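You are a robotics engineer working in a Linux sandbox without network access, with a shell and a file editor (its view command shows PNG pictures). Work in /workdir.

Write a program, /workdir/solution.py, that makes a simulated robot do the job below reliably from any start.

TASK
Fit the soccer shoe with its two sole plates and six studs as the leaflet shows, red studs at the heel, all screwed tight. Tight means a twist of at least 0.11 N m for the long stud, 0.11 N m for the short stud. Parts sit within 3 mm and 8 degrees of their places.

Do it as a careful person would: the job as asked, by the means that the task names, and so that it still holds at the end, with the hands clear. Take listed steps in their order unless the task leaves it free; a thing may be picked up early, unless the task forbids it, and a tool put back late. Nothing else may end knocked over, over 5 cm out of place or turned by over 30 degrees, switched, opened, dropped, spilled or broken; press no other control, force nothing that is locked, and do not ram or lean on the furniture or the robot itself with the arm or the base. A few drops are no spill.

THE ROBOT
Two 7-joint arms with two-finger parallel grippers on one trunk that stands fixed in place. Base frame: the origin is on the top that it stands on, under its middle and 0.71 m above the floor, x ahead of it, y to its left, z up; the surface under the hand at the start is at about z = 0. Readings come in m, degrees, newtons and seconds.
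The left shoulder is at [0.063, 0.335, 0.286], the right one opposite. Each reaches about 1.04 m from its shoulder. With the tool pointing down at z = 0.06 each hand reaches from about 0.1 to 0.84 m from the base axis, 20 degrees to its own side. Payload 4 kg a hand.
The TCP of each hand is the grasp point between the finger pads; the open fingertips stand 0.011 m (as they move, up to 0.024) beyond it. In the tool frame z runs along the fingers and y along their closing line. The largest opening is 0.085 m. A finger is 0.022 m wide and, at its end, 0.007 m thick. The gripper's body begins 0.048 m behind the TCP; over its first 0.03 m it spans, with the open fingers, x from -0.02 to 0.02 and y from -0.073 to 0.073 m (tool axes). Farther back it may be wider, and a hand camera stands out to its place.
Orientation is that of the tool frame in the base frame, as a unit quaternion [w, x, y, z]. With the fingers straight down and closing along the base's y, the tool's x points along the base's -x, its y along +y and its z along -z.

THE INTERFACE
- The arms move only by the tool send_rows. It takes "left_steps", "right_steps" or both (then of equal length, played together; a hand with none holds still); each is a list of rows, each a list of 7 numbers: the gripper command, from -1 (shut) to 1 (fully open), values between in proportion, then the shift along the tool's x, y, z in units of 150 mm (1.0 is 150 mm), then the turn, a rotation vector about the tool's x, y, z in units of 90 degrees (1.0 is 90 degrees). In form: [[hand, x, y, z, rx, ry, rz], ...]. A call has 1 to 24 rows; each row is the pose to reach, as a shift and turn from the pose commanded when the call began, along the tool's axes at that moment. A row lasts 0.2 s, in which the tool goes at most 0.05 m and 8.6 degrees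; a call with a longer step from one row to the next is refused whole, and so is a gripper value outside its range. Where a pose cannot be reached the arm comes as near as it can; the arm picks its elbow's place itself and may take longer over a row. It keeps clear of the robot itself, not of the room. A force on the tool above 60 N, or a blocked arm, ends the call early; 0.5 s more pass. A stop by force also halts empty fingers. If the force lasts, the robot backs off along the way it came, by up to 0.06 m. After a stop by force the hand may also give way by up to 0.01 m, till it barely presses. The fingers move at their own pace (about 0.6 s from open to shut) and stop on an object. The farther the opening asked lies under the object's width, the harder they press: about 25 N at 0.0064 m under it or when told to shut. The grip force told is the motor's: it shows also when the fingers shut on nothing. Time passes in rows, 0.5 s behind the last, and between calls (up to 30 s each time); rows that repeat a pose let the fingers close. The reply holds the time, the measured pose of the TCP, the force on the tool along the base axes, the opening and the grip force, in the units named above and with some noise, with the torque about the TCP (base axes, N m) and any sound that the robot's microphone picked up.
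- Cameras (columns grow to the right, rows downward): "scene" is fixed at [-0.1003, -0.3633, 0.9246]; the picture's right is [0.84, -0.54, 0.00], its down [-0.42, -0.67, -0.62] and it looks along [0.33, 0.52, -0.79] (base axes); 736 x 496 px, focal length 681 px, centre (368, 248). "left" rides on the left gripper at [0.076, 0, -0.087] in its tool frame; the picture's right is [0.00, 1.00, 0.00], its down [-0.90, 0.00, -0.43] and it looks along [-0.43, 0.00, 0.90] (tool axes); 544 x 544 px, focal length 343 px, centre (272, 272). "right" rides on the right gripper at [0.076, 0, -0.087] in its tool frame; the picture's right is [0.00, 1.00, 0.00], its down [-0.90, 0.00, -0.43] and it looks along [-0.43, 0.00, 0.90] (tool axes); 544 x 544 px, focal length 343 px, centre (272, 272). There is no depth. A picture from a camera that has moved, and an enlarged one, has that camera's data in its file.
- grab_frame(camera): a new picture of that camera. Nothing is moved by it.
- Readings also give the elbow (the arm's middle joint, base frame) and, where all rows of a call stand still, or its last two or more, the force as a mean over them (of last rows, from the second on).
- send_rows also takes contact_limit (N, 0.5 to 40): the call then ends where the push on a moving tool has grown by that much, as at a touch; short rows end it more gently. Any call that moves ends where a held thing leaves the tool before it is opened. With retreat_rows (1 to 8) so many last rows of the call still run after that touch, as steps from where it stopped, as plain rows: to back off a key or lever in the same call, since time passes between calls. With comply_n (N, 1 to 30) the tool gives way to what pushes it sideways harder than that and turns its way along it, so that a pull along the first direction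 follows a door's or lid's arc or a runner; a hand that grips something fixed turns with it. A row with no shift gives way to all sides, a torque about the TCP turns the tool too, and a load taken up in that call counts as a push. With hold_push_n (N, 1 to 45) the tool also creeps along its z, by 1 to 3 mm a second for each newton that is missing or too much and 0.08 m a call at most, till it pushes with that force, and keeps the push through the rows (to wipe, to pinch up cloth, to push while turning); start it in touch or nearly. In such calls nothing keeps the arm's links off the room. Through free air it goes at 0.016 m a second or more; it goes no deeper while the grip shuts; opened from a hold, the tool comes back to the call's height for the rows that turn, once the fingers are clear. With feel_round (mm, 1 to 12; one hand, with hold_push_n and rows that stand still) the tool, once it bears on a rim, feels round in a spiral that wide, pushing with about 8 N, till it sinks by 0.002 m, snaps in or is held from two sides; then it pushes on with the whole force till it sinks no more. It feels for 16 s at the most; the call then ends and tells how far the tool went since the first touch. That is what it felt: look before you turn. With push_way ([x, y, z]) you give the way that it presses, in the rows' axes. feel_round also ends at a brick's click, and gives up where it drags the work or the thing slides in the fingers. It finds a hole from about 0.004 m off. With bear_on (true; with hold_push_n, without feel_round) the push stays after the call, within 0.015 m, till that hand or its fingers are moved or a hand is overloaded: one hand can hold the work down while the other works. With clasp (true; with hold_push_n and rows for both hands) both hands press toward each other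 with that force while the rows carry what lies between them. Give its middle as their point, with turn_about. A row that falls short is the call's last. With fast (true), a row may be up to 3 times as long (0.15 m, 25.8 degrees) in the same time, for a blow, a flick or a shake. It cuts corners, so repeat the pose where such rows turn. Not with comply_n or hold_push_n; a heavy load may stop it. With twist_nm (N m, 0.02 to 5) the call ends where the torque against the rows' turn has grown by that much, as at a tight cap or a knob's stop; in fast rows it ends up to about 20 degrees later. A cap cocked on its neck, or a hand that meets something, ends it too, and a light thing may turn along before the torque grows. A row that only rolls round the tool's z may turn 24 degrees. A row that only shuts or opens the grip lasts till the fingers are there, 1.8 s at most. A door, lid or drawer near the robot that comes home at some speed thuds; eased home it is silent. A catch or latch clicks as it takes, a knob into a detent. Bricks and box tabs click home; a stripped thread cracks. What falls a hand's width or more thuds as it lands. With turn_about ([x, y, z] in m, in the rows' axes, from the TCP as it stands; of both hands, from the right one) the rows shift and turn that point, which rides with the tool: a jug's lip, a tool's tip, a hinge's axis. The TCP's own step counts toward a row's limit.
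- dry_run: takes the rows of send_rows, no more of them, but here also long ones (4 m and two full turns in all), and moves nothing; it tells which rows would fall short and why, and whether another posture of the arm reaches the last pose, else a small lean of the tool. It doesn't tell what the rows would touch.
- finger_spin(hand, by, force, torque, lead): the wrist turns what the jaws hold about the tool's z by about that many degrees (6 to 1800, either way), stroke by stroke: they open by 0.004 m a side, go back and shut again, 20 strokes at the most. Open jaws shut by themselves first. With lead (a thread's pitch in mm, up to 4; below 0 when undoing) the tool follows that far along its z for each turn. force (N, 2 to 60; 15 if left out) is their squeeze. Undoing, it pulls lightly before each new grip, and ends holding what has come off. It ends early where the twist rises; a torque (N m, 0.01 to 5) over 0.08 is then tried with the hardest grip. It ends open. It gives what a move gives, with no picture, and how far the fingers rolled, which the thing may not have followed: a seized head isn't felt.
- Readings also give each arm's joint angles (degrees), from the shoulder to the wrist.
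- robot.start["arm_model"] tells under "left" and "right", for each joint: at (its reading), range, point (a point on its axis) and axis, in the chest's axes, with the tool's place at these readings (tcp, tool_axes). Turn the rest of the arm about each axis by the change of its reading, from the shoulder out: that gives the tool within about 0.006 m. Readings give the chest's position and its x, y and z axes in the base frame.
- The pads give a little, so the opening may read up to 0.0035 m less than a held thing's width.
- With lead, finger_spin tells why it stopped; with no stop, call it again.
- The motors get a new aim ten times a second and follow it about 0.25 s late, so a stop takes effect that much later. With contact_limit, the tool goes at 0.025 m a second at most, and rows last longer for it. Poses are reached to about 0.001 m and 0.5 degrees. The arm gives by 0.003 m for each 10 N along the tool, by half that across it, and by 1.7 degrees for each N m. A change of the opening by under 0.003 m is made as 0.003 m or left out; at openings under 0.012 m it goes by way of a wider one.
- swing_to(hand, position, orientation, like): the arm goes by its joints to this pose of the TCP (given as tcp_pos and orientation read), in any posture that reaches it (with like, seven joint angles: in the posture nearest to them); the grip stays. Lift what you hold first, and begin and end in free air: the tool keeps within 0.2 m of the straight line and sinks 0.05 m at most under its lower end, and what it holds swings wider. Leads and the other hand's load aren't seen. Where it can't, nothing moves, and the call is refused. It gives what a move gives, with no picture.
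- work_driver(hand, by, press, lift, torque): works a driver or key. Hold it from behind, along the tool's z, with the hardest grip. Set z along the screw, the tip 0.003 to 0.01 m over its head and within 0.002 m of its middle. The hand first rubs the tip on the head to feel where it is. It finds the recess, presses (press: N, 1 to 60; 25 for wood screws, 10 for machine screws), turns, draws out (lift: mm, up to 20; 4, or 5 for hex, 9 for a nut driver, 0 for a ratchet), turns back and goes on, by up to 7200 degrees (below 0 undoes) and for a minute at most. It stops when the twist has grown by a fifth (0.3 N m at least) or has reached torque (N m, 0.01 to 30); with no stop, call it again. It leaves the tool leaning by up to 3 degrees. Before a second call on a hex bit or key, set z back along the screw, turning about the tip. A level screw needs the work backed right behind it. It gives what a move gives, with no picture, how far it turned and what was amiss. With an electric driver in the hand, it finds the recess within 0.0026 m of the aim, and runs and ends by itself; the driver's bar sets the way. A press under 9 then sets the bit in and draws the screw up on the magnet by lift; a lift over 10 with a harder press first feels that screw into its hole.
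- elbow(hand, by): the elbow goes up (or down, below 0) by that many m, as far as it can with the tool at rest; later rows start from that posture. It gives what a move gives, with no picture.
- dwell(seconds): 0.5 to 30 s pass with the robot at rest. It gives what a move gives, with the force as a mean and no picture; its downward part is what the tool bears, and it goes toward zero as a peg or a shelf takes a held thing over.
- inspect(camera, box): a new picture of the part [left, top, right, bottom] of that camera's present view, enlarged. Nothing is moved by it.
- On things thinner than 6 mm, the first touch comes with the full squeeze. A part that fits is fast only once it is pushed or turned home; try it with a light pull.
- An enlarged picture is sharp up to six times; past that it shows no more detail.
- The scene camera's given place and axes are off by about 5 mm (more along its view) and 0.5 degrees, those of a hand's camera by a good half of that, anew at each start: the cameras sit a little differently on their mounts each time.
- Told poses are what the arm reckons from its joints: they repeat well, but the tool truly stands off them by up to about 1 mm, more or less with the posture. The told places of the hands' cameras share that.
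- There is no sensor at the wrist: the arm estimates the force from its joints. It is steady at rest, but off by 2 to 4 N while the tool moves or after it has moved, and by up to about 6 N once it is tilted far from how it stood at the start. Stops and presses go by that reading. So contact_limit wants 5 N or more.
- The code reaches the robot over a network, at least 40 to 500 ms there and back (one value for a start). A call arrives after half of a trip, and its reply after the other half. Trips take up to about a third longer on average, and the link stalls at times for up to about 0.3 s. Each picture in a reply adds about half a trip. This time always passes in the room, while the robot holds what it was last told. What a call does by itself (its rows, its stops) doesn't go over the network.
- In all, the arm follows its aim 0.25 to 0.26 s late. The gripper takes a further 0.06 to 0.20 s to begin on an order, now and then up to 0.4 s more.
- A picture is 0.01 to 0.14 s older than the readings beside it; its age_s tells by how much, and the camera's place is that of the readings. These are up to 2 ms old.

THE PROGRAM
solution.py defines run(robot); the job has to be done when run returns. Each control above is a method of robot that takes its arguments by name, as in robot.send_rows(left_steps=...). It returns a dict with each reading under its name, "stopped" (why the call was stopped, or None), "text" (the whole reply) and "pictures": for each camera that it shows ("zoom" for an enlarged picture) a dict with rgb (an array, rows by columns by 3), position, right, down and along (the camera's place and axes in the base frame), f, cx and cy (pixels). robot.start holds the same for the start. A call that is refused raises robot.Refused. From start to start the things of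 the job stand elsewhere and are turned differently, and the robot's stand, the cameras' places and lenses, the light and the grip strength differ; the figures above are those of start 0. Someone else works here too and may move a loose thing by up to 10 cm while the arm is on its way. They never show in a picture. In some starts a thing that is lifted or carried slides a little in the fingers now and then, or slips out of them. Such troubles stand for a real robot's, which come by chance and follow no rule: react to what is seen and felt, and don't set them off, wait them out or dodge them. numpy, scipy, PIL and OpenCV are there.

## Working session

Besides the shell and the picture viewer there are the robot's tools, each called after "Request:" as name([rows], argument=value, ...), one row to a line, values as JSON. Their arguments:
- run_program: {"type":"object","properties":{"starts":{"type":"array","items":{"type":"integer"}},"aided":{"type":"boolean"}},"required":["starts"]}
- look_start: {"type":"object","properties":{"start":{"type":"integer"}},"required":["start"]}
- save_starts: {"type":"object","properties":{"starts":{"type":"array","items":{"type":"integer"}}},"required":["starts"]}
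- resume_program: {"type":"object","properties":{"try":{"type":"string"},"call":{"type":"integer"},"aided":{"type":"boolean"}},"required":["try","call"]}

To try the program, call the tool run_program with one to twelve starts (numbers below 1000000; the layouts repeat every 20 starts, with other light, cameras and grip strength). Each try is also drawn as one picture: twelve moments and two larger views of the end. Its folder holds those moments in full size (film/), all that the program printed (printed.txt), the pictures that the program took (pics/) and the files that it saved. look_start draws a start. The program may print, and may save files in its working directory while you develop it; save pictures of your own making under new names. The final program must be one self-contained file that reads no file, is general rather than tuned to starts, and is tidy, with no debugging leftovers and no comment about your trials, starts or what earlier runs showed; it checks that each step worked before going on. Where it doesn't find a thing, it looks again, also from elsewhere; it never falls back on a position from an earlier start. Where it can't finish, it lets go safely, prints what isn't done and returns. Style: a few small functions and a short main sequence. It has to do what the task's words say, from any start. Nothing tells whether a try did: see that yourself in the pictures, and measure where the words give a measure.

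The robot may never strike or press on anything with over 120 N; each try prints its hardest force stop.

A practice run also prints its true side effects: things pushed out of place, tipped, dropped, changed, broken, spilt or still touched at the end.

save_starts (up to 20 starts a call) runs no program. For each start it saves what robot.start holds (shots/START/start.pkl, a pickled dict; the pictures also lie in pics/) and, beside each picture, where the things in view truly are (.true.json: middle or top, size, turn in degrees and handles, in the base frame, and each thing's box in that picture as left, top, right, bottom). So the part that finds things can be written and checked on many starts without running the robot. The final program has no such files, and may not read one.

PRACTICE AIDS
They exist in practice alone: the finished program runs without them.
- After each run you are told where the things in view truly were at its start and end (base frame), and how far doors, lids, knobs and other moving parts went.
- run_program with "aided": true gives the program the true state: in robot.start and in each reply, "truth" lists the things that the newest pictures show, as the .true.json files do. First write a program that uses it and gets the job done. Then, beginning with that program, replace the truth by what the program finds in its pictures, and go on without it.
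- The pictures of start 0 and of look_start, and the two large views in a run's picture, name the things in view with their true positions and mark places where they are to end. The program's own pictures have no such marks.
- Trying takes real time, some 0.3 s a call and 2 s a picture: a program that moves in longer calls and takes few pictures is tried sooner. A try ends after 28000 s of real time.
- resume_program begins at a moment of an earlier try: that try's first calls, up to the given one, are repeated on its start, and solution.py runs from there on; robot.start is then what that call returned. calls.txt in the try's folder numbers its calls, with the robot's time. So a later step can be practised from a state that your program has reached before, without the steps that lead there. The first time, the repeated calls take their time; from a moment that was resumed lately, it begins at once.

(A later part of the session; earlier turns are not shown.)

```bash
cd /workdir && cat w/mk.sh && wc -l src/*.py && cat src/i_studs.py src/z_main.py
```

```text
#!/bin/bash
# mk.sh final | mk.sh [experiment.py]
cd /workdir
if [ "$1" = final ]; then cat src/[a-z]_*.py > solution.py; else cat src/[a-z]_*.py w/dev.py w/hooks.py $1 > solution.py; fi
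python -m py_compile solution.py && wc -l solution.py; date
   73 src/a_geom.py
  118 src/b_parts.py
  168 src/c_vision.py
   82 src/c_wfind.py
   68 src/c_xstud.py
  211 src/d_arm.py
   59 src/e_room.py
  141 src/f_bench.py
  122 src/g_hand.py
   63 src/h_plates.py
  153 src/i_studs.py
   28 src/z_main.py
 1286 total

# ---------------------------------------------------------------- the studs

FIRST_TURN = 256


def locate_stud(bench, stud):
    """The pose of a loose stud of this kind; where no sign of one holds, the bench is searched anew."""
    for spot in (None, *bench.lookouts()):
        if spot is not None:
            survey(bench, spot)
        for sign in sorted((sign for sign in bench.loose if sign.part is stud), key=lambda sign: -sign.strength):
            pictures = bench.two_views(sign.at, 0.045)
            bench.forget(sign.at, MM)
            pose = find_stud(stud, sign.at * [1, 1, 0] + Z * bench.ground(sign.at), pictures, bench.ground)
            if pose is not None:
                bench.note(Sign(3, stud, pose[:3, 3]))
                return pose
    raise Setback(f'no {stud.name} was found')


def stud_grasps(bench, pose):
    """Ways to take a stud across its waist, as deep as the ground allows: the merit and the tool's pose."""
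    middle, axis, tilt = pose[:3, 3], pose[:3, 2], tilt_of(pose)
    if 8 < tilt < 172:
        yaws, leans = heading(axis) + np.array([0, 180]), range(-30, 31, 5)
    else:
        yaws, leans = range(0, 360, 15), range(-24, 25, 8)
    for yaw, lean, offset in itertools.product(yaws, leans, (0, -3.5, 3.5, -6.5, 6.5)):
        grasp = tool_pose(middle, yaw, lean) @ frame(X * offset * MM + Z * (5 * MM - fingertips(STUD_WIDTH)))
        lift = max(2 * MM - headroom(grasp, STUD_WIDTH, bench.ground), 0) / np.cos(np.radians(lean))
        grasp = grasp @ frame(-Z * lift)
        room = bench.room(grasp, STUD_WIDTH + SPARE_OPENING, middle) if lift < 3.3 * MM else 0
        if room > MM:
            yield -max(14 - room / MM, 0) ** 2 / 16 - lift / MM - offset ** 2 / 7 - abs(lean) / 10, grasp


def first_turn(arm, post, held):
    """The tool's poses as it turns a held stud, seated upright on this post, through the wrist's range."""
    tool = tool_pose((0, 0, 0), arm.yaw_at(post) + FIRST_TURN / 2)
    tool = frame(turn=np.degrees(np.cross((tool @ held)[:3, 2], Z))) @ tool
    tool = frame(post + Z * (PLATE_THICKNESS + 5 * MM) - (tool @ held)[:3, 3]) @ tool
    return [turned(tool, post, -Z * angle) for angle in range(0, FIRST_TURN + 1, 8)]


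def stud_plans(bench, stud, pose, post):
    """Ways to take the stud, and whether each one leads straight to the post or only to a better footing."""
    for merit, grasp in stud_grasps(bench, pose):
        load = Load(stud, inverse(grasp) @ pose, STUD_WIDTH)
        slant = 180 - tilt_of(load.held)
        for arm in bench.arms:
            if slant < 6:
                turn = first_turn(arm, post, load.held)[::16]
                yield merit - slant / 2 + bench.ease(arm, grasp, *turn) + 100, arm, grasp, True
            if tilt_of(pose) > 8 or slant > 6:
                yield merit + bench.ease(arm, grasp) + max(merit for merit, _ in landings(load)), arm, grasp, False


def take_stud(bench, stud, post):
    """Get a stud into a hand, point up; one that lies or stands on its head is first set on its foot."""
    for _ in range(6):
        pose = locate_stud(bench, stud)
        _, arm, grasp, ready = best(stud_plans(bench, stud, pose, post), f'grip on the {stud.name}')
        bench.use(arm)
        pick(bench, stud, pose, grasp, STUD_WIDTH)
        if ready:
            return arm
        put_down(bench)
    raise Setback(f'the {stud.name} did not come to stand')


def aim_at_post(arm, post):
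    """Hold the stud over the post and look at both; returns where the post really stands."""
    goal = raised(first_turn(arm, post, arm.load.held)[0], 32 * MM)
    arm.go(goal, goal)
    picture = check_load(arm, post)
    if tilt_of(arm.load.held) < 168:
        raise Setback(f'the {arm.load.part.name} has turned in the fingers')
    seen = search(POST_END, frame(post), [picture], 4 * MM, step=0.2 * MM)[0]
    seen = track(POST_END, seen, [picture], (1, 1, 0.01, 0.01, 0.01, 0.01), 0.6 * MM)
    return seen[:3, 3] if agreement(POST_END, seen, [picture]) > 0.6 else post


def catch_thread(arm, post):
    """Set the held stud on the post and give it a first turn; returns whether it then stands a light pull."""
    start = first_turn(arm, post, arm.load.held)[0]
    arm.go(raised(start, 10 * MM), raised(start, 10 * MM))
    arm.move(raised(start, 2 * MM), contact_limit=6, step=1.5 * MM)
    arm.move(*(turned(arm.pose, post, -Z * angle) for angle in range(8, FIRST_TURN + 1, 8)), hold_push_n=5)
    low = arm.pose
    arm.move(raised(low, 6 * MM), contact_limit=12, step=MM)
    caught = arm.holding and (arm.pose - low)[2, 3] < 2.5 * MM
    if caught:
        arm.move(raised(arm.pose, -2 * MM))
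    return caught


def start_stud(bench, stud, number):
    """Fetch a stud and start it on the thread of this post."""
    arm = take_stud(bench, stud, bench.post(number))
    for miss in (np.zeros(3), np.zeros(3), *circle(4)):
        arm.travel(raised(first_turn(arm, bench.post(number), arm.load.held)[0], 32 * MM))
        bench.shift_shoe(aim_at_post(arm, bench.post(number)) - bench.post(number))
        if catch_thread(arm, bench.post(number) + miss * MM):
            bench.started.add(number)
            return let_go(arm)
    raise Setback(f'the {stud.name} did not catch the thread')


def stud_gap(bench, stud, number):
    """Look at a started stud from above; returns how far it stands off the plate."""
    arm, seat = bench.arm, frame(bench.post(number) + Z * (PLATE_THICKNESS + 5 * MM))
    arm.go(raised(arm.pose, max(seat[2, 3] + 45 * MM - arm.pose[2, 3], 0)))
    view = tool_pose(seat[:3, 3] + Z * 45 * MM, yaw_of(arm.pose))
    arm.go(view, view)
    picture = arm.look(seat[:3, 3], stud.radius + 14 * MM)
    seen = search(stud, raised(seat, 2 * MM), [picture], 10 * MM)[0]
    for reach in (MM, 0.6 * MM):
        seen = track(stud, seen, [picture], (2, 2, 2, 1, 1, 0.01), reach)
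    if agreement(stud, seen, [picture]) < 0.65:
        bench.started.discard(number)
        raise Setback(f'the {stud.name} is not on its post')
    if norm((seen - seat)[:2, 3]) > 1.5 * MM:
        bench.shift_shoe((seen - seat)[:3, 3])
    return (seen - seat)[2, 3]


def tighten(bench, stud, number):
    """Screw a started stud down until it has stood the full twist twice in a row.

    The twist asked for is well over the 0.11 N m of the task; it is eased a little where the pads slip.
    """
    arm, rolled, stops = bench.arm, 0, 0
    grasp = bench.post(number) + Z * (PLATE_THICKNESS + 3 * MM + fingertips(STUD_WIDTH))
    arm.set_opening(STUD_WIDTH + SPARE_OPENING)
    while stops < 2:
        arm.go(tool_pose(grasp, yaw_of(arm.pose)), contact_limit=8)
        arm.spin(by=max(min(2300 - rolled, 1100), 200), torque=0.17 if rolled < 2700 else 0.14, lead=0.1)
        rolled += arm.reply['fingers rolled']
        stops = stops + 1 if arm.reply['stopped'] else 0
        if rolled > 3800 or (stops and 'twist' not in arm.reply['stopped']):
            raise Setback(f'the {stud.name} did not get tight')
        grasp[:2] = arm.pose[:2, 3]


def fit_stud(bench, stud, number):
    if number not in bench.started:
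        start_stud(bench, stud, number)
    stud_gap(bench, stud, number)
    tighten(bench, stud, number)
    if stud_gap(bench, stud, number) > 2.5 * MM:
        raise Setback(f'the {stud.name} does not sit on the plate')


# ---------------------------------------------------------------- the job

def attempt(bench, action, *arguments):
    """Do a step, beginning it anew after each setback; returns whether it worked."""
    for _ in range(6):
        try:
            action(bench, *arguments)
            return True
        except (Setback, bench.arm.robot.Refused) as setback:
            print(f'Setback: {setback}')
            with contextlib.suppress(Setback, bench.arm.robot.Refused):
                recover(bench)
    return False


def run(robot):
    bench = Bench(robot)
    steps = [('finding the shoe', locate_shoe),
             *((f'checking the {arm.side} camera', calibrate, arm) for arm in bench.arms),
             ('looking over the bench', locate_board),
             *((f'fitting the {plate.name}', fit_plate, plate) for plate in (HEEL_PLATE, FOREFOOT_PLATE)),
             *((f'screwing a {stud.name} on post {number + 1}', fit_stud, stud, number)
               for number, stud in enumerate([RED_STUD] * 2 + [GREY_STUD] * 4))]
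    while steps and attempt(bench, *steps[0][1:]):
        del steps[0]
    attempt(bench, lambda bench: bench.arm.park())
    print('Not done: ' + ', '.join(step[0] for step in steps) if steps else 'The shoe is fitted.')
```

```bash
cd /workdir && cat src/g_hand.py src/h_plates.py src/f_bench.py
```

```text
# ---------------------------------------------------------------- taking and leaving

@dataclass
class Load:
    """A part in the fingers: its pose in the tool's frame and its width between the pads."""
    part: object
    held: np.ndarray
    width: float


def pick(bench, part, pose, grasp, width):
    """Take the part that was seen at pose, with the tool at grasp."""
    arm = bench.arm
    arm.rise()
    arm.set_opening(width + SPARE_OPENING)
    arm.travel(raised(grasp, 35 * MM))
    picture = arm.look(pose[:3, 3], part.radius + 10 * MM)
    seen = track(part, search(part, pose, [picture], 4 * MM)[0], [picture], (0.5, 0.5, 0.5, 0.3, 0.3, 1))
    sight = seen[:3, 3] - picture.eye
    seen = frame(sight * (pose - seen)[2, 3] / sight[2]) @ seen
    if agreement(part, seen, [picture]) < 0.5:
        raise Setback(f'the {part.name} is no longer where it was')
    grasp = frame((seen - pose)[:3, 3]) @ grasp
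    arm.go(raised(grasp, 22 * MM))
    arm.move(grasp, contact_limit=7)
    if arm.pose[2, 3] > grasp[2, 3] + 2 * MM:
        raise Setback(f'the fingers met something over the {part.name}')
    arm.move(grasp)
    arm.set_opening(0)
    if abs(arm.opening + MM - width) > 3 * MM:
        raise Setback(f'the fingers did not shut on the {part.name}')
    held = inverse(arm.pose) @ seen
    arm.load = Load(part, frame(-Y * apply(held, part.handle)[1]) @ held, width)
    bench.forget(pose[:3, 3], part.radius)


def slid_pose(part, expected, tool, picture):
    """The best fit for a held part that may have slid and turned between the pads."""
    handle = apply(expected, part.handle)
    sight = (handle - picture.eye) / norm(handle - picture.eye)
    guesses = [search(part, frame(sight * depth * MM) @ turned(expected, handle, tool[:3, 1] * turn), [picture],
                      10 * MM, [np.cross(sight, tool[:3, 1])]) for depth in (0, -4, 4) for turn in range(-28, 29, 4)]
    pose = max(guesses, key=lambda guess: guess[1])[0]
    for reach in (1.5 * MM, 0.8 * MM):
        pose = track(part, pose, [picture], (2, 2, 2, 4, 4, 3), reach)
    return pose


def check_load(arm, *also):
    """See how the load sits in the fingers now; returns the picture, which also shows these points."""
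    part, middle = arm.load.part, (arm.pose @ arm.load.held)[:3, 3]
    picture = arm.look([middle, *also], part.radius + 8 * MM)
    tool = arm.pose_in(picture)
    expected = tool @ arm.load.held
    seen = track(part, expected, [picture], (1, 1, 0.01, 0.01, 0.01, 1))
    slid = slid_pose(part, expected, tool, picture)
    share = 0.85 if abs((seen - expected)[:3, 3] @ tool[:3, 0]) < MM else 1.03
    if evidence(part, seen, [picture]) < share * evidence(part, slid, [picture]):
        seen = slid
    if agreement(part, seen, [picture]) < 0.5:
        raise Setback(f'the {part.name} sits askew in the fingers')
    arm.load.held = inverse(tool) @ seen
    return picture


def let_go(arm):
    """Open the fingers just enough to be clear of what they held."""
    arm.set_opening(max(arm.opening, STUD_WIDTH) + SPARE_OPENING)
    arm.load = None


def landings(load):
    """For each lean of the hand over level ground: how well the load comes to rest, and the tool's offset."""
    for lean in (-62, -55, -48, -40, -30, -20, -10, 0, 10, 20, 30, 40):
        tool = tool_pose((0, 0, 0), 0, lean)
        pose = tool @ load.held
        drop = max(load.part.lowest(pose) - headroom(tool, load.width, lambda points: 0), 0)
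        tilt = tilt_of(pose)
        merit = -tilt / 5 if tilt < 30 else -15 - abs(tilt - 90) / 3 if 70 < tilt < 106 else -50
        foot = [*pose[:2, 3], load.part.lowest(pose) - drop]
        yield merit - 0.8 * drop / MM - abs(lean) / 20, frame(-np.array(foot)) @ tool


def free_spots(bench, part):
    """Places on the board with room all round for this part."""
    steps = np.array(list(itertools.product(np.arange(-0.24, 0.25, 0.04), np.arange(-0.09, 0.1, 0.03), [BOARD_TOP])))
    spots = apply(bench.board, steps[(np.abs(steps[:, :2]) + part.radius + 0.015 < BOARD.size / 2).all(1)])
    return spots[clearance(spots, bench.obstacles(Z)) > part.radius + 0.035]


def put_plans(bench, arm, load):
    """Ways for this arm to leave the load on the board, as upright as it can be got."""
    spots = free_spots(bench, load.part)
    for merit, offset in sorted(landings(load), key=lambda landing: -landing[0])[:3]:
        for spot, yaw in itertools.product(spots, range(0, 360, 30)):
            tool = frame(spot, Z * yaw) @ offset
            room = bench.room(tool, load.width + SPARE_OPENING, Z)
            if room > 0.01:
                yield merit + min(room, 0.03) / 0.01 + bench.ease(arm, tool), tool


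def put_down(bench):
    """Set the load down on a free spot of the board."""
    arm = bench.arm
    _, tool = best(put_plans(bench, arm, arm.load), f'free spot for the {arm.load.part.name}')
    arm.travel(raised(tool, 15 * MM))
    arm.move(raised(tool, -MM), contact_limit=6, step=3 * MM)
    bench.note(Sign(3, arm.load.part, (arm.pose @ arm.load.held)[:3, 3]))
    let_go(arm)
    arm.rest()
    arm.go(raised(arm.pose, 0.03))


def recover(bench):
    """Leave what is still held and lift the hand clear."""
    if bench.arm.holding:
        put_down(bench)
    else:
        let_go(bench.arm)
    bench.arm.rise()


# ---------------------------------------------------------------- the plates

def locate_plate(bench, plate):
    """The plate's pose on the bench, looked for beside its end of the shoe first and then all round."""
    end = apply(bench.shoe, X * 0.22 * np.sign(plate.seat[0, 3])) * [1, 1, 0] + Z * 0.01
    for spot in (end, *bench.lookouts()):
        picture = next(bench.watch(spot, [-12], 0.36)).look()
        pose = find_plate(plate, picture, lambda at: at[0] < bench.shoe[0, 3] + 0.15 and clearance(
            picture.on_level(picture.project(at), SOLE_TOP), shoe_strips(bench.shoe)) > 0)
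        if pose is not None:
            pictures = bench.two_views(pose[:3, 3], plate.radius + 0.015)
            pose, views = reconcile(plate, pose, pictures, 8 * MM, (1, 1, 1, 4, 4, 3))
            if agreement(plate, pose, views) > 0.6:
                level = frame(pose[:3, 3], Z * heading(pose[:3, 0]))
                bench.forget(pose[:3, 3], plate.radius + 5 * MM)
                return settle(plate, level if tilt_of(pose) < 3 else pose, pictures, views, bench.ground)
    raise Setback(f'the {plate.name} was not found')


def plate_plans(bench, plate, pose):
    """Ways to take the plate by its lug and to bring it to its seat."""
    seat = bench.shoe @ plate.seat
    for quarter, lean in itertools.product(range(4), range(-24, 25, 6)):
        width = plate.lug_size[1 - quarter % 2]
        lowest = 11 * MM * abs(np.sin(np.radians(lean)))
        hold = tool_pose(plate.handle + Z * (PLATE_THICKNESS + 2 * MM + lowest), 90 * quarter, lean)
        hold = hold @ frame(-Z * fingertips(width))
        room = bench.room(pose @ hold, width + SPARE_OPENING, pose[:3, 3])
        for arm in bench.arms if room > 0 else ():
            merit = min(room, 0.012) / MM + bench.ease(arm, pose @ hold, seat @ hold) - abs(lean) / 4 - width / 0.01
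            yield merit, arm, pose @ hold, width


def lower_plate(arm, seat):
    """Bring the held plate down over the posts; returns whether it came to lie on the sole."""
    for height in (22 * MM, 16 * MM):
        goal = raised(seat, height) @ inverse(arm.load.held)
        arm.go(goal, goal)
        check_load(arm)
    goal = seat @ inverse(arm.load.held)
    arm.go(raised(goal, 12 * MM), raised(goal, 12 * MM))
    arm.move(raised(goal, -3 * MM), contact_limit=7, step=2 * MM)
    return arm.holding and (arm.pose - goal)[2, 3] < 4 * MM


def fit_plate(bench, plate):
    pose = locate_plate(bench, plate)
    _, arm, grasp, width = best(plate_plans(bench, plate, pose), f'grip on the {plate.name}')
    bench.use(arm)
    pick(bench, plate, pose, grasp, width)
    seat = bench.shoe @ plate.seat
    arm.travel(raised(seat, 45 * MM) @ inverse(arm.load.held))
    check_load(arm)
    if not any(lower_plate(arm, frame(miss * MM) @ seat) for miss in (np.zeros(3), *circle(4))):
        raise Setback(f'the {plate.name} did not go over the posts')
    let_go(arm)
    arm.go(raised(arm.pose, 0.06))
    picture = arm.look(seat[:3, 3], plate.radius + 8 * MM)
    seen = track(plate, seat, [picture], (2, 2, 2, 3, 3, 3), 2 * MM)
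    if agreement(plate, seen, [picture]) < 0.5 or not alike(seen, seat, 4 * MM, 4):
        raise Setback(f'the {plate.name} does not lie in its place')


# ---------------------------------------------------------------- the bench

class Bench:
    """The two arms and what is known of the things before them."""

    def __init__(self, robot):
        self.arms = [Arm(robot, side) for side in ('left', 'right')]
        self.shoe, self.board = None, None
        self.shoe_by_arm, self.loose, self.started = {}, [], set()

    def use(self, arm):
        """Make this the working arm; the other one gets out of its way."""
        for other in self.arms:
            if other is not arm:
                other.park()
        self.arm, self.shoe = arm, self.shoe_by_arm.get(arm, self.shoe)
        return arm

    def post(self, number):
        return apply(self.shoe, POST_PLACES[number])

    def shift_shoe(self, by):
        """The shoe stands loose and may creep while it is worked on."""
        self.shoe_by_arm = {arm: frame(by * [1, 1, 0]) @ shoe for arm, shoe in self.shoe_by_arm.items()}
        self.shoe = self.shoe_by_arm[self.arm]

    def note(self, sign):
        if all(norm(known.at - sign.at) > 12 * MM or known.strength < sign.strength for known in self.loose):
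            self.forget(sign.at, 12 * MM)
            self.loose.append(sign)

    def forget(self, at, radius):
        self.loose = [known for known in self.loose if norm(known.at - at) > radius]

    def ground(self, points):
        """The height of what lies under these points."""
        inside = np.abs(apply(inverse(self.board), points)[..., :2]) < BOARD.size / 2 + 2.5 * MM
        return BOARD_TOP * inside.all(-1)

    def obstacles(self, near):
        """All that a hand working at this point has to keep off; the thing at the point is left out."""
        back = max(self.shoe[0, 3] + 0.11, near[0] + 0.06)
        fixed = [*shoe_strips(self.shoe), pillar((0, 0), 0.048, 0.05), [-0.1, 0, 0.025, 0, 0.035, 0.11],
                 pillar((-0.03, 0), 0.035, 1), *(pillar(arm.shoulder, 0.065, 0.4) for arm in self.arms),
                 [back + 1, -2, back + 1, 2, 1, 0.17], [back + 1.04, -2, back + 1.04, 2, 1, 0.25],
                 [back + 1.08, -2, back + 1.08, 2, 1, 0.4]]
        return fixed + [pillar(sign.at, 8 * MM, sign.at[2] + 0.015) for sign in self.loose
                        if sign.strength > 0.7 and norm(sign.at - near) > 0.014]

    def room(self, tool, opening, near):
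        """The least gap between the hand at this pose and its surroundings."""
        return clearance(apply(tool, hand_points(opening)), self.obstacles(near)).min()

    def ease(self, arm, *poses):
        """A plan's merit apart from room: no change of arms, and all joints well within their range."""
        if not all(arm.reaches(pose) and arm.reaches(aloft(pose)) for pose in poses):
            return -np.inf
        swing = np.abs(arm.posture(aloft(poses[0]))[0] - arm.reading('joint angles')).max()
        return 3 * (arm is self.arm) - 8 * sum(arm.posture(pose)[1] ** 6 for pose in poses) - swing / 80

    def in_sight(self, point, eye):
        """Whether this is a free place, with nothing tall between it and the eye."""
        sight = point + np.outer(np.linspace(0, 1, 40) ** 2, eye - point)
        return clearance(sight, self.obstacles(point)).min() > 4 * MM

    def watch(self, target, leans, distance):
        """Take the easiest hand through views of the target; yields its arm at each of them."""
        plans = []
        for arm, yaw, slant in itertools.product(self.arms, range(0, 360, 15), (0, -16, 16)):
            poses = [arm.viewpoint(target, yaw, lean + slant, distance) for lean in leans]
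            hidden = sum(not self.in_sight(target, apply(pose, arm.mount[:3, 3])) for pose in poses)
            if all(self.room(pose, FULL_OPENING, target) > 0.01 for pose in poses):
                plans.append((self.ease(arm, *poses) - 20 * hidden - abs(slant) / 3, arm, poses))
        _, arm, poses = best(plans, f'view of {target.round(2)}')
        self.use(arm).rise()
        arm.set_opening(FULL_OPENING)
        for pose in poses:
            arm.travel(pose)
            yield arm

    def two_views(self, target, margin):
        return [arm.look(target, margin) for arm in self.watch(target, (-31, 3), 0.35)]

    def lookouts(self):
        """Spots that cover the bench between them; the first two cover the front of the shoe."""
        steps = ((-0.14, 0.18), (-0.14, -0.18), (0.02, -0.2), (0.02, 0.2), (-0.1, 0.42), (-0.1, -0.42), (-0.14, 0))
        return [np.array([*(self.shoe[:2, 3] + step), 0.01]) for step in steps]


def locate_shoe(bench):
    """Find the shoe roughly, from one lookout after another."""
    arm = bench.use(bench.arms[0])
    for x, y, yaw in ((0.33, 0.05, 0), (0.3, -0.1, 0), (0.33, 0.2, 30), (0.25, 0.05, 90), (0.38, 0, 0)):
        arm.travel(tool_pose((x, y, 0.4), yaw))
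        bench.shoe = find_shoe(arm.look())
        if bench.shoe is not None:
            return
    raise Setback('the shoe was not found')


def calibrate(bench, arm):
    """Learn how this hand's camera really sits, and the shoe's pose, from views of the posts."""
    bench.use(arm)
    middle, posts = apply(bench.shoe, -X * 0.024), apply(bench.shoe, POST_PLACES)
    side = 1 if arm.wrist_turn > 0 else -1
    pictures, poses, mounts = [], [], []
    for turn, lean in ((100, 12), (35, -25), (-35, 0), (-100, -15), (-60, 8), (0, -12), (70, -5)):
        view = arm.viewpoint(middle, arm.yaw_at(middle, side * turn), lean, 0.26)
        if len(pictures) < 4 and arm.reaches(aloft(view)) and arm.reaches(view):
            arm.travel(view)
            arm.rest()
            picture = arm.look(posts, 0.025)
            mounts.append(inverse(arm.mount) @ inverse(arm.pose) @ picture.told)
            pose = find_shoe(picture)
            if pose is not None:
                pictures.append(picture)
                poses.append(pose)
    if len(pictures) < 3:
        raise Setback(f'the {arm.side} camera did not see the posts well')
    arm.mount = arm.mount @ frame(np.mean(mounts, 0)[:3, 3], np.mean([turn_of(mount) for mount in mounts], 0))
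    arm.correction, bench.shoe = solve_camera(pictures, poses)
    bench.shoe_by_arm[arm] = bench.shoe


def survey(bench, spot):
    """Look over the bench round a spot and note the signs of studs; returns the pictures."""
    arm, pictures = next(bench.watch(spot, [-14], 0.45)), []
    for step in itertools.product((-0.09, 0.09), (-0.09, 0.09), [0]):
        pictures.append(arm.look(spot + step, 0.125))
        for sign in stud_signs(pictures[-1], spot + step):
            if np.abs(sign.at - spot - step).max() < 0.105 and bench.in_sight(sign.at, pictures[-1].eye):
                bench.note(sign)
    return pictures


def locate_board(bench):
    pictures = [picture for spot in bench.lookouts()[:2] for picture in survey(bench, spot)]
    bench.board = find_board(pictures, bench.shoe)
```

```bash
cd /workdir && cat src/d_arm.py src/e_room.py w/hooks.py w/dev.py && w/mk.sh
```

```text
# ---------------------------------------------------------------- the arms

CLEAR_HEIGHT = 0.25
FULL_OPENING = 0.085
SPARE_OPENING = 10 * MM
SWIVELS = np.array([0, -12, 12, -24, 24, -36, 36])


class Setback(Exception):
    """A step didn't work out."""


def fingertips(opening):
    """How far the fingertips stand beyond the TCP at this opening."""
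    return np.sqrt(57.15 ** 2 - (opening / MM / 2 - 5.1) ** 2) * MM - 32.9 * MM


def ball_joint(turns, small):
    """The roll, pitch and roll angles that give these turns, one of the rolls being kept small."""
    matrix = turns.as_matrix()
    first = np.arctan2(matrix[:, 1, 2], matrix[:, 0, 2] + 1e-9)
    rest = (Rotation.from_rotvec(np.outer(-first, Z)) * turns).as_matrix()
    angles = np.degrees([first, np.arctan2(rest[:, 0, 2], rest[:, 2, 2]), np.arctan2(rest[:, 1, 0], rest[:, 1, 1])]).T
    return np.where(np.abs(angles[:, [small]]) > 100, angles * [1, -1, 1] + [180, 0, 180], angles)


def yaw_of(tool):
    return heading(tool[:3, 1]) - 90


def aloft(tool):
    return raised(tool, max(CLEAR_HEIGHT - tool[2, 3], 0))


def alike(pose, other, distance, angle):
    return norm((pose - other)[:3, 3]) < distance and norm(turn_of(inverse(pose) @ other)) < angle


class Arm:
    """One arm with its gripper and camera."""

    def __init__(self, robot, side):
        self.robot, self.side = robot, side
        self.reply = robot.start
        self.grip, self.load, self.barred = 1.0, None, []
        model = robot.start['arm_model'][side]
        joints = np.array([*model['point'][1::2], model['tcp']]) + robot.start['chest position']
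        self.shoulder, self.links, self.ranges = joints[0], norm(np.diff(joints, axis=0)), np.array(model['range'])
        mirror = -np.sign(model['axis'][0][2])
        self.senses = np.array([-mirror, 1, mirror, 1, mirror, 1, mirror])
        self.correction = np.eye(4)
        first = Picture(robot.start['pictures'][side], self.correction)
        self.mount, self.focal, self.width = inverse(self.pose) @ first.told, first.focal, first.rgb.shape[1]

    def reading(self, name):
        return np.array(self.reply[f'{self.side}_{name}'])

    @property
    def pose(self):
        pose = frame(self.reading('tcp_pos'))
        pose[:3, :3] = Rotation.from_quat(np.roll(self.reading('orientation'), -1)).as_matrix()
        return pose

    @property
    def opening(self):
        return float(self.reading('gripper_width'))

    def aim_opening(self, opening):
        """The opening that the next moves ask for."""
        self.grip = float(np.clip(2 * opening / FULL_OPENING - 1, -1, 1))

    def rows(self, poses):
        steps = [inverse(self.pose) @ pose for pose in poses]
        return {f'{self.side}_steps': [[float(v) for v in (self.grip, *step[:3, 3] / 0.15, *turn_of(step) / 90)]
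                                       for step in steps]}

    def send(self, poses, **options):
        self.reply = self.robot.send_rows(**self.rows(poses), **options)
        return self.reply['stopped']

    def move(self, *goals, step=0.045, **options):
        """Go straight from goal to goal. Returns why the robot stopped early, if it did."""
        poses, last = [], self.pose
        for goal in goals:
            shift, turn = (inverse(last) @ goal)[:3, 3], turn_of(inverse(last) @ goal)
            count = int(max(norm(shift) / step, norm(turn) / 8.2)) + 1
            poses += [frame(apply(last, shift * k / count) - last[:3, 3]) @ last @ frame(turn=turn * k / count)
                      for k in range(1, count + 1)]
            last = goal
        for first in range(0, len(poses), 24):
            if self.send(poses[first:first + 24], **options):
                break
        return self.reply['stopped']

    def go(self, *goals, **options):
        """A move that has to arrive."""
        self.move(*goals, **options)
        self.confirm(goals[-1])

    def confirm(self, goal):
        if self.load and not self.holding:
            raise Setback(f'the {self.load.part.name} slipped out of the fingers')
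        if not alike(self.pose, goal, 6 * MM, 4):
            raise Setback(f'the {self.side} hand did not get to {goal[:3, 3].round(2)}')

    @property
    def holding(self):
        return self.load is not None and self.opening > self.load.width - 5 * MM

    def set_opening(self, opening):
        self.aim_opening(opening)
        if abs(opening - self.opening) > 2 * MM:
            self.send([self.pose])

    def spin(self, **options):
        self.reply = self.robot.finger_spin(hand=self.side, **options)
        self.aim_opening(self.opening)

    def rest(self, seconds=0.5):
        self.reply = self.robot.dwell(seconds=seconds)

    def postures(self, pose):
        """Joint angles for this pose, near enough to plan with; one row for each of SWIVELS."""
        upper, lower, hand = self.links
        wrist = apply(pose, -Z * hand) - self.shoulder
        bend = np.arccos(np.clip((wrist @ wrist - upper ** 2 - lower ** 2) / (2 * upper * lower), -1, 1))
        lift = np.arccos(wrist[2] / norm(wrist)) - np.arctan2(lower * np.sin(bend), upper + lower * np.cos(bend))
        arm = (Rotation.from_rotvec(np.outer(SWIVELS, wrist / norm(wrist)), degrees=True)
               * Rotation.from_euler('ZY', [np.radians(heading(wrist)), lift]))
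        hand = (arm * Rotation.from_euler('Y', bend)).inv() * Rotation.from_matrix(pose[:3, :3])
        angles = np.column_stack([ball_joint(arm, 2), np.full(len(SWIVELS), np.degrees(bend)), ball_joint(hand, 0)])
        return wrap((angles + [0, 0, 0, 0, 0, 0, 180]) * self.senses)

    def posture(self, pose):
        """The easiest posture for this pose, and its strain: 1 where a joint is at its end."""
        postures = self.postures(pose)
        strains = np.abs((postures - self.ranges.mean(1)) / np.ptp(self.ranges, axis=1) * 2).max(1)
        best = (np.maximum(strains, 0.84) + np.abs(SWIVELS) / 250).argmin()
        return postures[best], strains[best]

    def reaches(self, pose):
        angles, strain = self.posture(pose)
        return strain < 0.95 and angles[3] > 20 and not any(alike(pose, bad, 0.05, 25) for bad in self.barred)

    def yaw_at(self, point, wrist_turn=0.0):
        """The hand's yaw over this point that has the last joint turned so far from its middle."""
        return heading(point - self.shoulder) + 180 - wrist_turn * self.senses[6]

    @property
    def wrist_turn(self):
        return self.reading('joint angles')[6]

    def can_go(self, goal):
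        """Whether the robot itself finds the straight way to the goal within reach."""
        return 'fall short' not in self.robot.dry_run(**self.rows([goal]))['text']

    def swing(self, goal):
        """To a pose in free air, by the joints, which also brings the elbow back on top."""
        try:
            self.reply = self.robot.swing_to(
                hand=self.side, position=goal[:3, 3].tolist(), like=self.posture(goal)[0].tolist(),
                orientation=np.roll(Rotation.from_matrix(goal[:3, :3]).as_quat(), 1).tolist())
        except self.robot.Refused:
            return False
        self.confirm(goal)
        return True

    def rise(self):
        if self.pose[2, 3] < CLEAR_HEIGHT - 0.01:
            self.go(aloft(self.pose))

    def travel(self, goal):
        """Up, across and down to the goal. A pose that the robot refuses is not planned again."""
        self.rise()
        ahead = self.shoulder * [1, 0.6, 1] + [0.25, 0, 0.08]
        detour = tool_pose(ahead, self.yaw_at(ahead, np.clip(self.wrist_turn, -100, 100)))
        across = self.swing(aloft(goal)) or (self.swing(detour) and self.swing(aloft(goal)))
        if not across or (goal[2, 3] < CLEAR_HEIGHT and not self.can_go(goal)):
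            self.barred.append(aloft(goal))
            raise Setback(f'the {self.side} hand found no way to {goal[:3, 3].round(2)}')
        if goal[2, 3] < CLEAR_HEIGHT:
            self.go(goal)

    def park(self):
        """Out to the arm's own side, where it leaves the bench and the view free."""
        at = np.array([*self.shoulder[:2] + [0.26, 0.2 * np.sign(self.shoulder[1])], 0.33])
        if norm(self.pose[:3, 3] - at) > 0.02:
            self.travel(tool_pose(at, self.yaw_at(at, np.clip(self.wrist_turn, -100, 100))))

    def viewpoint(self, target, yaw, lean, distance):
        """The pose that has the target this far off in the free upper part of the picture."""
        pose = tool_pose((0, 0, 0), yaw, lean)
        return frame(target - apply(pose @ self.mount, np.array([0, -0.2, 0.98]) * distance)) @ pose

    def look(self, points=None, margin=0.0):
        """A picture from this hand, enlarged round the points if there are any."""
        if points is None:
            return Picture(self.robot.grab_frame(camera=self.side)['pictures'][self.side], self.correction)
        seen = apply(inverse(self.pose @ self.mount @ self.correction), np.atleast_2d(points))
        pixels = seen[:, :2] / seen[:, 2:] * self.focal + self.width / 2
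        size = np.ptp(pixels, axis=0).max() + 2 * margin * self.focal / seen[:, 2].min()
        size = int(np.clip(size, self.width / 6 + 1, self.width))
        left, top = (int(v) for v in np.clip((pixels.min(0) + pixels.max(0) - size) / 2, 0, self.width - size))
        reply = self.robot.inspect(camera=self.side, box=[left, top, left + size, top + size])
        return Picture(reply['pictures']['zoom'], self.correction)

    def pose_in(self, picture):
        """Where the tool stood when this picture was taken."""
        return picture.told @ inverse(self.mount)


# ---------------------------------------------------------------- room for the hand

@functools.cache
def hand_points(opening):
    """Points that fill the hand's outline at this opening, in the tool's frame."""
    half, tip = opening / MM / 2, fingertips(opening) / MM
    boxes = [(-11, 11, half, half + 7.5, tip - 38, tip), (-8, 8, half, half + 14.5, tip - 42, tip - 5),
             (-14, 14, half, half + 31, tip - 60, tip - 42), (-20, 20, 20, 60, -55, tip - 60),
             (-20, 20, 20, 64 + half / 4, -90, -55), (62, 99, 0, 14, -116, -83), (-54, -40, 0, 20, -121, -81),
             (50, 73, 0, 46, -178, -143)]
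    points = []
    for box in boxes:
        sides = [np.linspace(low, high, int((high - low) / 11) + 2) for low, high in zip(box[::2], box[1::2])]
        grid = np.array(list(itertools.product(*sides)))
        points += [grid, grid * [1, -1, 1]]
    points += [circle(16) * (38 if back < 200 else 48) - Z * back for back in range(92, 340, 22)]
    return np.vstack(points) * MM


def headroom(tool, width, ground):
    """How far the hand may sink as it takes or leaves a thing this wide; its body stays well clear."""
    points = np.vstack([hand_points(width), hand_points(width + SPARE_OPENING)])
    placed = apply(tool, points)
    return (placed[:, 2] - ground(placed) - 6 * MM * (points[:, 2] < -0.02)).min()


def strip(pose, start, end, radius, top):
    """An obstacle: all within radius of a line in a pose's own level, up to a height."""
    return [*apply(pose, [*start, 0])[:2], *apply(pose, [*end, 0])[:2], radius, top]


def pillar(at, radius, top):
    return [*at[:2], *at[:2], radius, top]


def shoe_strips(shoe):
    top = SOLE_TOP + 0.022
    return [strip(shoe, (-0.106, 0), (0, 0), 0.041, top), strip(shoe, (0.03, 0), (0.075, 0), 0.054, top),
            strip(shoe, (0.1, 0), (0.108, 0), 0.038, top),
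            *(strip(shoe, (-0.113, side), (0.085, side), 0.026, 0.018) for side in (-0.031, 0.031))]


def clearance(points, obstacles):
    """For each point, how far it is from the nearest obstacle."""
    obstacles = np.array(obstacles)
    start, line = obstacles[:, 0] + 1j * obstacles[:, 1], (obstacles[:, 2:4] - obstacles[:, :2]) @ [1, 1j]
    offset = (points[..., :2] @ [1, 1j])[..., None] - start
    share = np.clip((offset * line.conj()).real / (np.abs(line) ** 2 + 1e-12), 0, 1)
    return np.maximum(np.abs(offset - share * line) - obstacles[:, 4], points[..., 2:] - obstacles[:, 5]).min(-1)


def best(plans, purpose):
    """The best of some plans, each a tuple that starts with its merit."""
    plan = max(plans, key=lambda plan: plan[0], default=[-np.inf])
    if plan[0] == -np.inf:
        raise Setback(f'there is no {purpose} within reach')
    return plan


# ---- development hooks
import sys as _sys
def _who(depth=2):
    f=_sys._getframe(depth)
    while f.f_code.co_name in ('move','go','send','<listcomp>','<genexpr>','<lambda>','set_opening','wrapped'): f=f.f_back
    return f
def _wrap(name,after,owner=None):
    old=getattr(owner,name) if owner else globals()[name]
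    def wrapped(*a,**k):
        r=old(*a,**k)
        after(r,_who(),*a,**k)
        return r
    setattr(owner,name,wrapped) if owner else globals().__setitem__(name,wrapped)
def _short(arm,tag):
    r=arm.reply; s=arm.side
    extra=[l[:90] for l in r['text'].split('\n') if l and not l.startswith(('left_','right_','chest','clock','left joints','right joints','stopped'))]
    log(f"[{r['clock']}] {tag} {s[0]} p={(np.array(r[s+'_tcp_pos'])*1000).round(1)} F={r[s+'_ft_force']} w={r[s+'_gripper_width']*1000:.1f} q7={r[s+'_joint angles'][6]} {(r['stopped'] or '')[:110]} {extra or ''}")
def _after_send(r,f,arm,poses,**k):
    if k or r or f.f_code.co_name in ('catch_thread',): _short(arm,f.f_code.co_name)
_wrap('send',_after_send,Arm)
def _after_swing(r,f,arm,goal):
    if arm.reply['stopped']: _short(arm,'swing')
_wrap('swing',_after_swing,Arm)
_wrap('look',lambda r,f,arm,*a,**k: keep(f.f_code.co_name,arm,r,load=arm.load and (arm.load.part.name,arm.load.held.copy())),Arm)
def _pose(p): return f'{(p[:3,3]*1000).round(1)} tilt {tilt_of(p):.0f}'
def _after_agreement(r,f,part,pose,pictures,*a):
    n=f.f_code.co_name
    if n in ('find_shoe','find_plate'): return
    L=f.f_locals; ref={'pick':'pose','check_load':'expected','fit_plate':'seat','stud_gap':'seat'}.get(n)
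    extra=''
    if ref: extra=f'd={((pose-L[ref])[:3,3]*1000).round(1)} turn={turn_of(inverse(L[ref])@pose).round(1)}'
    if n=='check_load': extra+=f' {"SLID" if pose is L["slid"] else ""} ev {evidence(part,pose,pictures):.0f}/{evidence(part,L["slid"],pictures):.0f} held {((inverse(L["tool"])@pose)[:3,3]*1000).round(1)}'
    if n=='aim_at_post': extra=f'd={((pose[:3,3]-L["post"])*1000).round(1)}'
    if LOG: LOG[-1].setdefault('fit',(getattr(part,'name','post'),pose))
    log(f'{n} {getattr(part,"name","post")} ag={r:.2f} {_pose(pose)} {extra}')
_wrap('agreement',_after_agreement)
def _truth_near(pose,word):
    T=[t for t in (TAPE.truth or []) if word in t['name']]
    t=min(T,key=lambda t:norm(t['centre']-pose[:3,3]),default=None)
    return t and (t['name'],t['centre'],t.get('tilt'))
_wrap('locate_stud',lambda r,f,*a: log('LOCATED',a[1].name,_pose(r),_truth_near(r,' stud')))
_wrap('locate_plate',lambda r,f,*a: log('LOCATED',a[1].name,_pose(r),_truth_near(r,' plate')))
def _after_best(r,f,plans,purpose):
    if 'view' in purpose: return
    tool=[x for x in r if isinstance(x,np.ndarray)][0]
    log('plan',purpose,f'{r[0]:.1f}',[getattr(x,'side',x) for x in r[1:] if not isinstance(x,np.ndarray)],(tool[:3,3]*1000).round(1),f'yaw {heading(tool[:3,1])-90:.0f} lean {np.degrees(np.arctan2(-tool[2,0],-tool[2,2])):.0f}')
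_wrap('best',_after_best)
_wrap('survey',lambda r,f,bench,spot: log('survey',spot.round(2),[(s.part.name[0],round(float(s.strength),1),*(s.at[:2]*1000).round().astype(int).tolist()) for s in bench.loose]))
def _after_attempt(r,f,bench,action,*a): log(f"==== [{bench.arm.reply['clock']}]",action.__name__,[getattr(x,'name',getattr(x,'side',x)) for x in a],r); dump(); _sys.stdout.flush()
_wrap('attempt',_after_attempt)
_run=run
def run(robot):
    try: _run(Tape(robot,*SOURCE))
    finally: dump()
SOURCE=()

import pickle, time
np.set_printoptions(precision=4,suppress=True,linewidth=200)
LOG=[]
def dump(): pickle.dump(LOG,open('log.pkl','wb'))
def true(robot,name): return [t for t in robot.start['truth'] if t['name']==name]
def _pack(reply):
    r=dict(reply)
    if 'pictures' in r: r['pictures']={k:dict(v,rgb=cv2.imencode('.png',np.ascontiguousarray(v['rgb']),[cv2.IMWRITE_PNG_COMPRESSION,1])[1]) for k,v in r['pictures'].items()}
    return r
def _unpack(reply):
    r=dict(reply)
    if 'pictures' in r: r['pictures']={k:dict(v,rgb=cv2.imdecode(v['rgb'],-1)) for k,v in r['pictures'].items()}
    return r
def read_tape(source):
    out=[]
    with open(f'/workdir/runs/{source}/tape.pkl','rb') as f:
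        while True:
            try: out.append(pickle.load(f))
            except EOFError: return out
class Tape:
    """Records the calls; replays the first ones of an earlier try."""
    def __init__(self,robot,source=None,upto=0,write=True):
        self.robot=robot; self.Refused=getattr(robot,'Refused',KeyError); self.n=0; self.upto=upto if source else 0
        self.old=read_tape(source) if source else [('start',{},_pack(robot.start))]
        self.out=open('tape.pkl','wb') if write else open('/dev/null','wb')
        pickle.dump(self.old[0],self.out); self.start=_unpack(self.old.pop(0)[2]); self.truth=self.start.get('truth')
        global TAPE; TAPE=self
    @property
    def live(self): return self.n>=self.upto
    def __getattr__(self,name):
        def call(**kw):
            if not self.live:
                entry=self.old.pop(0)
                if entry[0]!=name: raise RuntimeError(f'tape: call {self.n+1} was {entry[0]}, now {name}')
                reply=entry[2] if isinstance(entry[2],str) else _unpack(entry[2])
            else:
                try: reply=getattr(self.robot,name)(**kw); entry=(name,kw,_pack(reply))
                except self.Refused as e: reply=str(e); entry=(name,kw,reply)
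            pickle.dump(entry,self.out); self.out.flush()
            if isinstance(reply,str): log('REFUSED',name,reply); raise self.Refused(reply)
            self.n+=1; self.truth=reply.get('truth') or self.truth
            if name=='dry_run' and 'fall short' in reply['text']: log('DRY',reply['text'][:400])
            if name=='finger_spin': s=kw['hand']; log(f"[{reply['clock']}] spin",(np.array(reply[s+'_tcp_pos'])*1000).round(1),reply[s+'_ft_force'],reply.get('fingers rolled'),reply.get('strokes'),reply['stopped'],reply.get('sound',''))
            return reply
        return call
TAPE=None
def log(*a):
    if TAPE is None or TAPE.live or VERBOSE: print(f'#{TAPE.n if TAPE else 0}',*[round(float(x),3) if isinstance(x,(float,np.floating)) else x for x in a])
VERBOSE=False
def brief(arm,tag=''):
    r=arm.reply; s=arm.side
    extra=[l for l in r['text'].split('\n') if l and not l.startswith(('left_','right_','chest','clock','left joints','right joints','stopped'))]
    log(f"[{r['clock']}] {tag} {s} p={r[s+'_tcp_pos']} F={r[s+'_ft_force']} T={r[s+'_wrist_torque']} w={r[s+'_gripper_width']} g={r[s+'_gripper_force']} stop={r['stopped']} {extra or ''}")
def keep(tag,arm,pic,**kw):
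    pic.call=TAPE.n; LOG.append(dict(tag=tag,side=arm.side,call=TAPE.n,pose=arm.pose,corr=arm.correction.copy(),**kw)); return pic
def skip(bench):
    """Fast-forward the tape to its live end."""
    while not TAPE.live:
        entry=TAPE.old.pop(0); pickle.dump(entry,TAPE.out)
        if not isinstance(entry[2],str):
            TAPE.n+=1
            if 'left_tcp_pos' in entry[2]:
                for arm in bench.arms:
                    arm.reply=entry[2]
                    if arm.side+'_steps' in entry[1] and entry[0]=='send_rows': arm.grip=entry[1][arm.side+'_steps'][-1][0]
1408 solution.py
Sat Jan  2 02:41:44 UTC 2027
```

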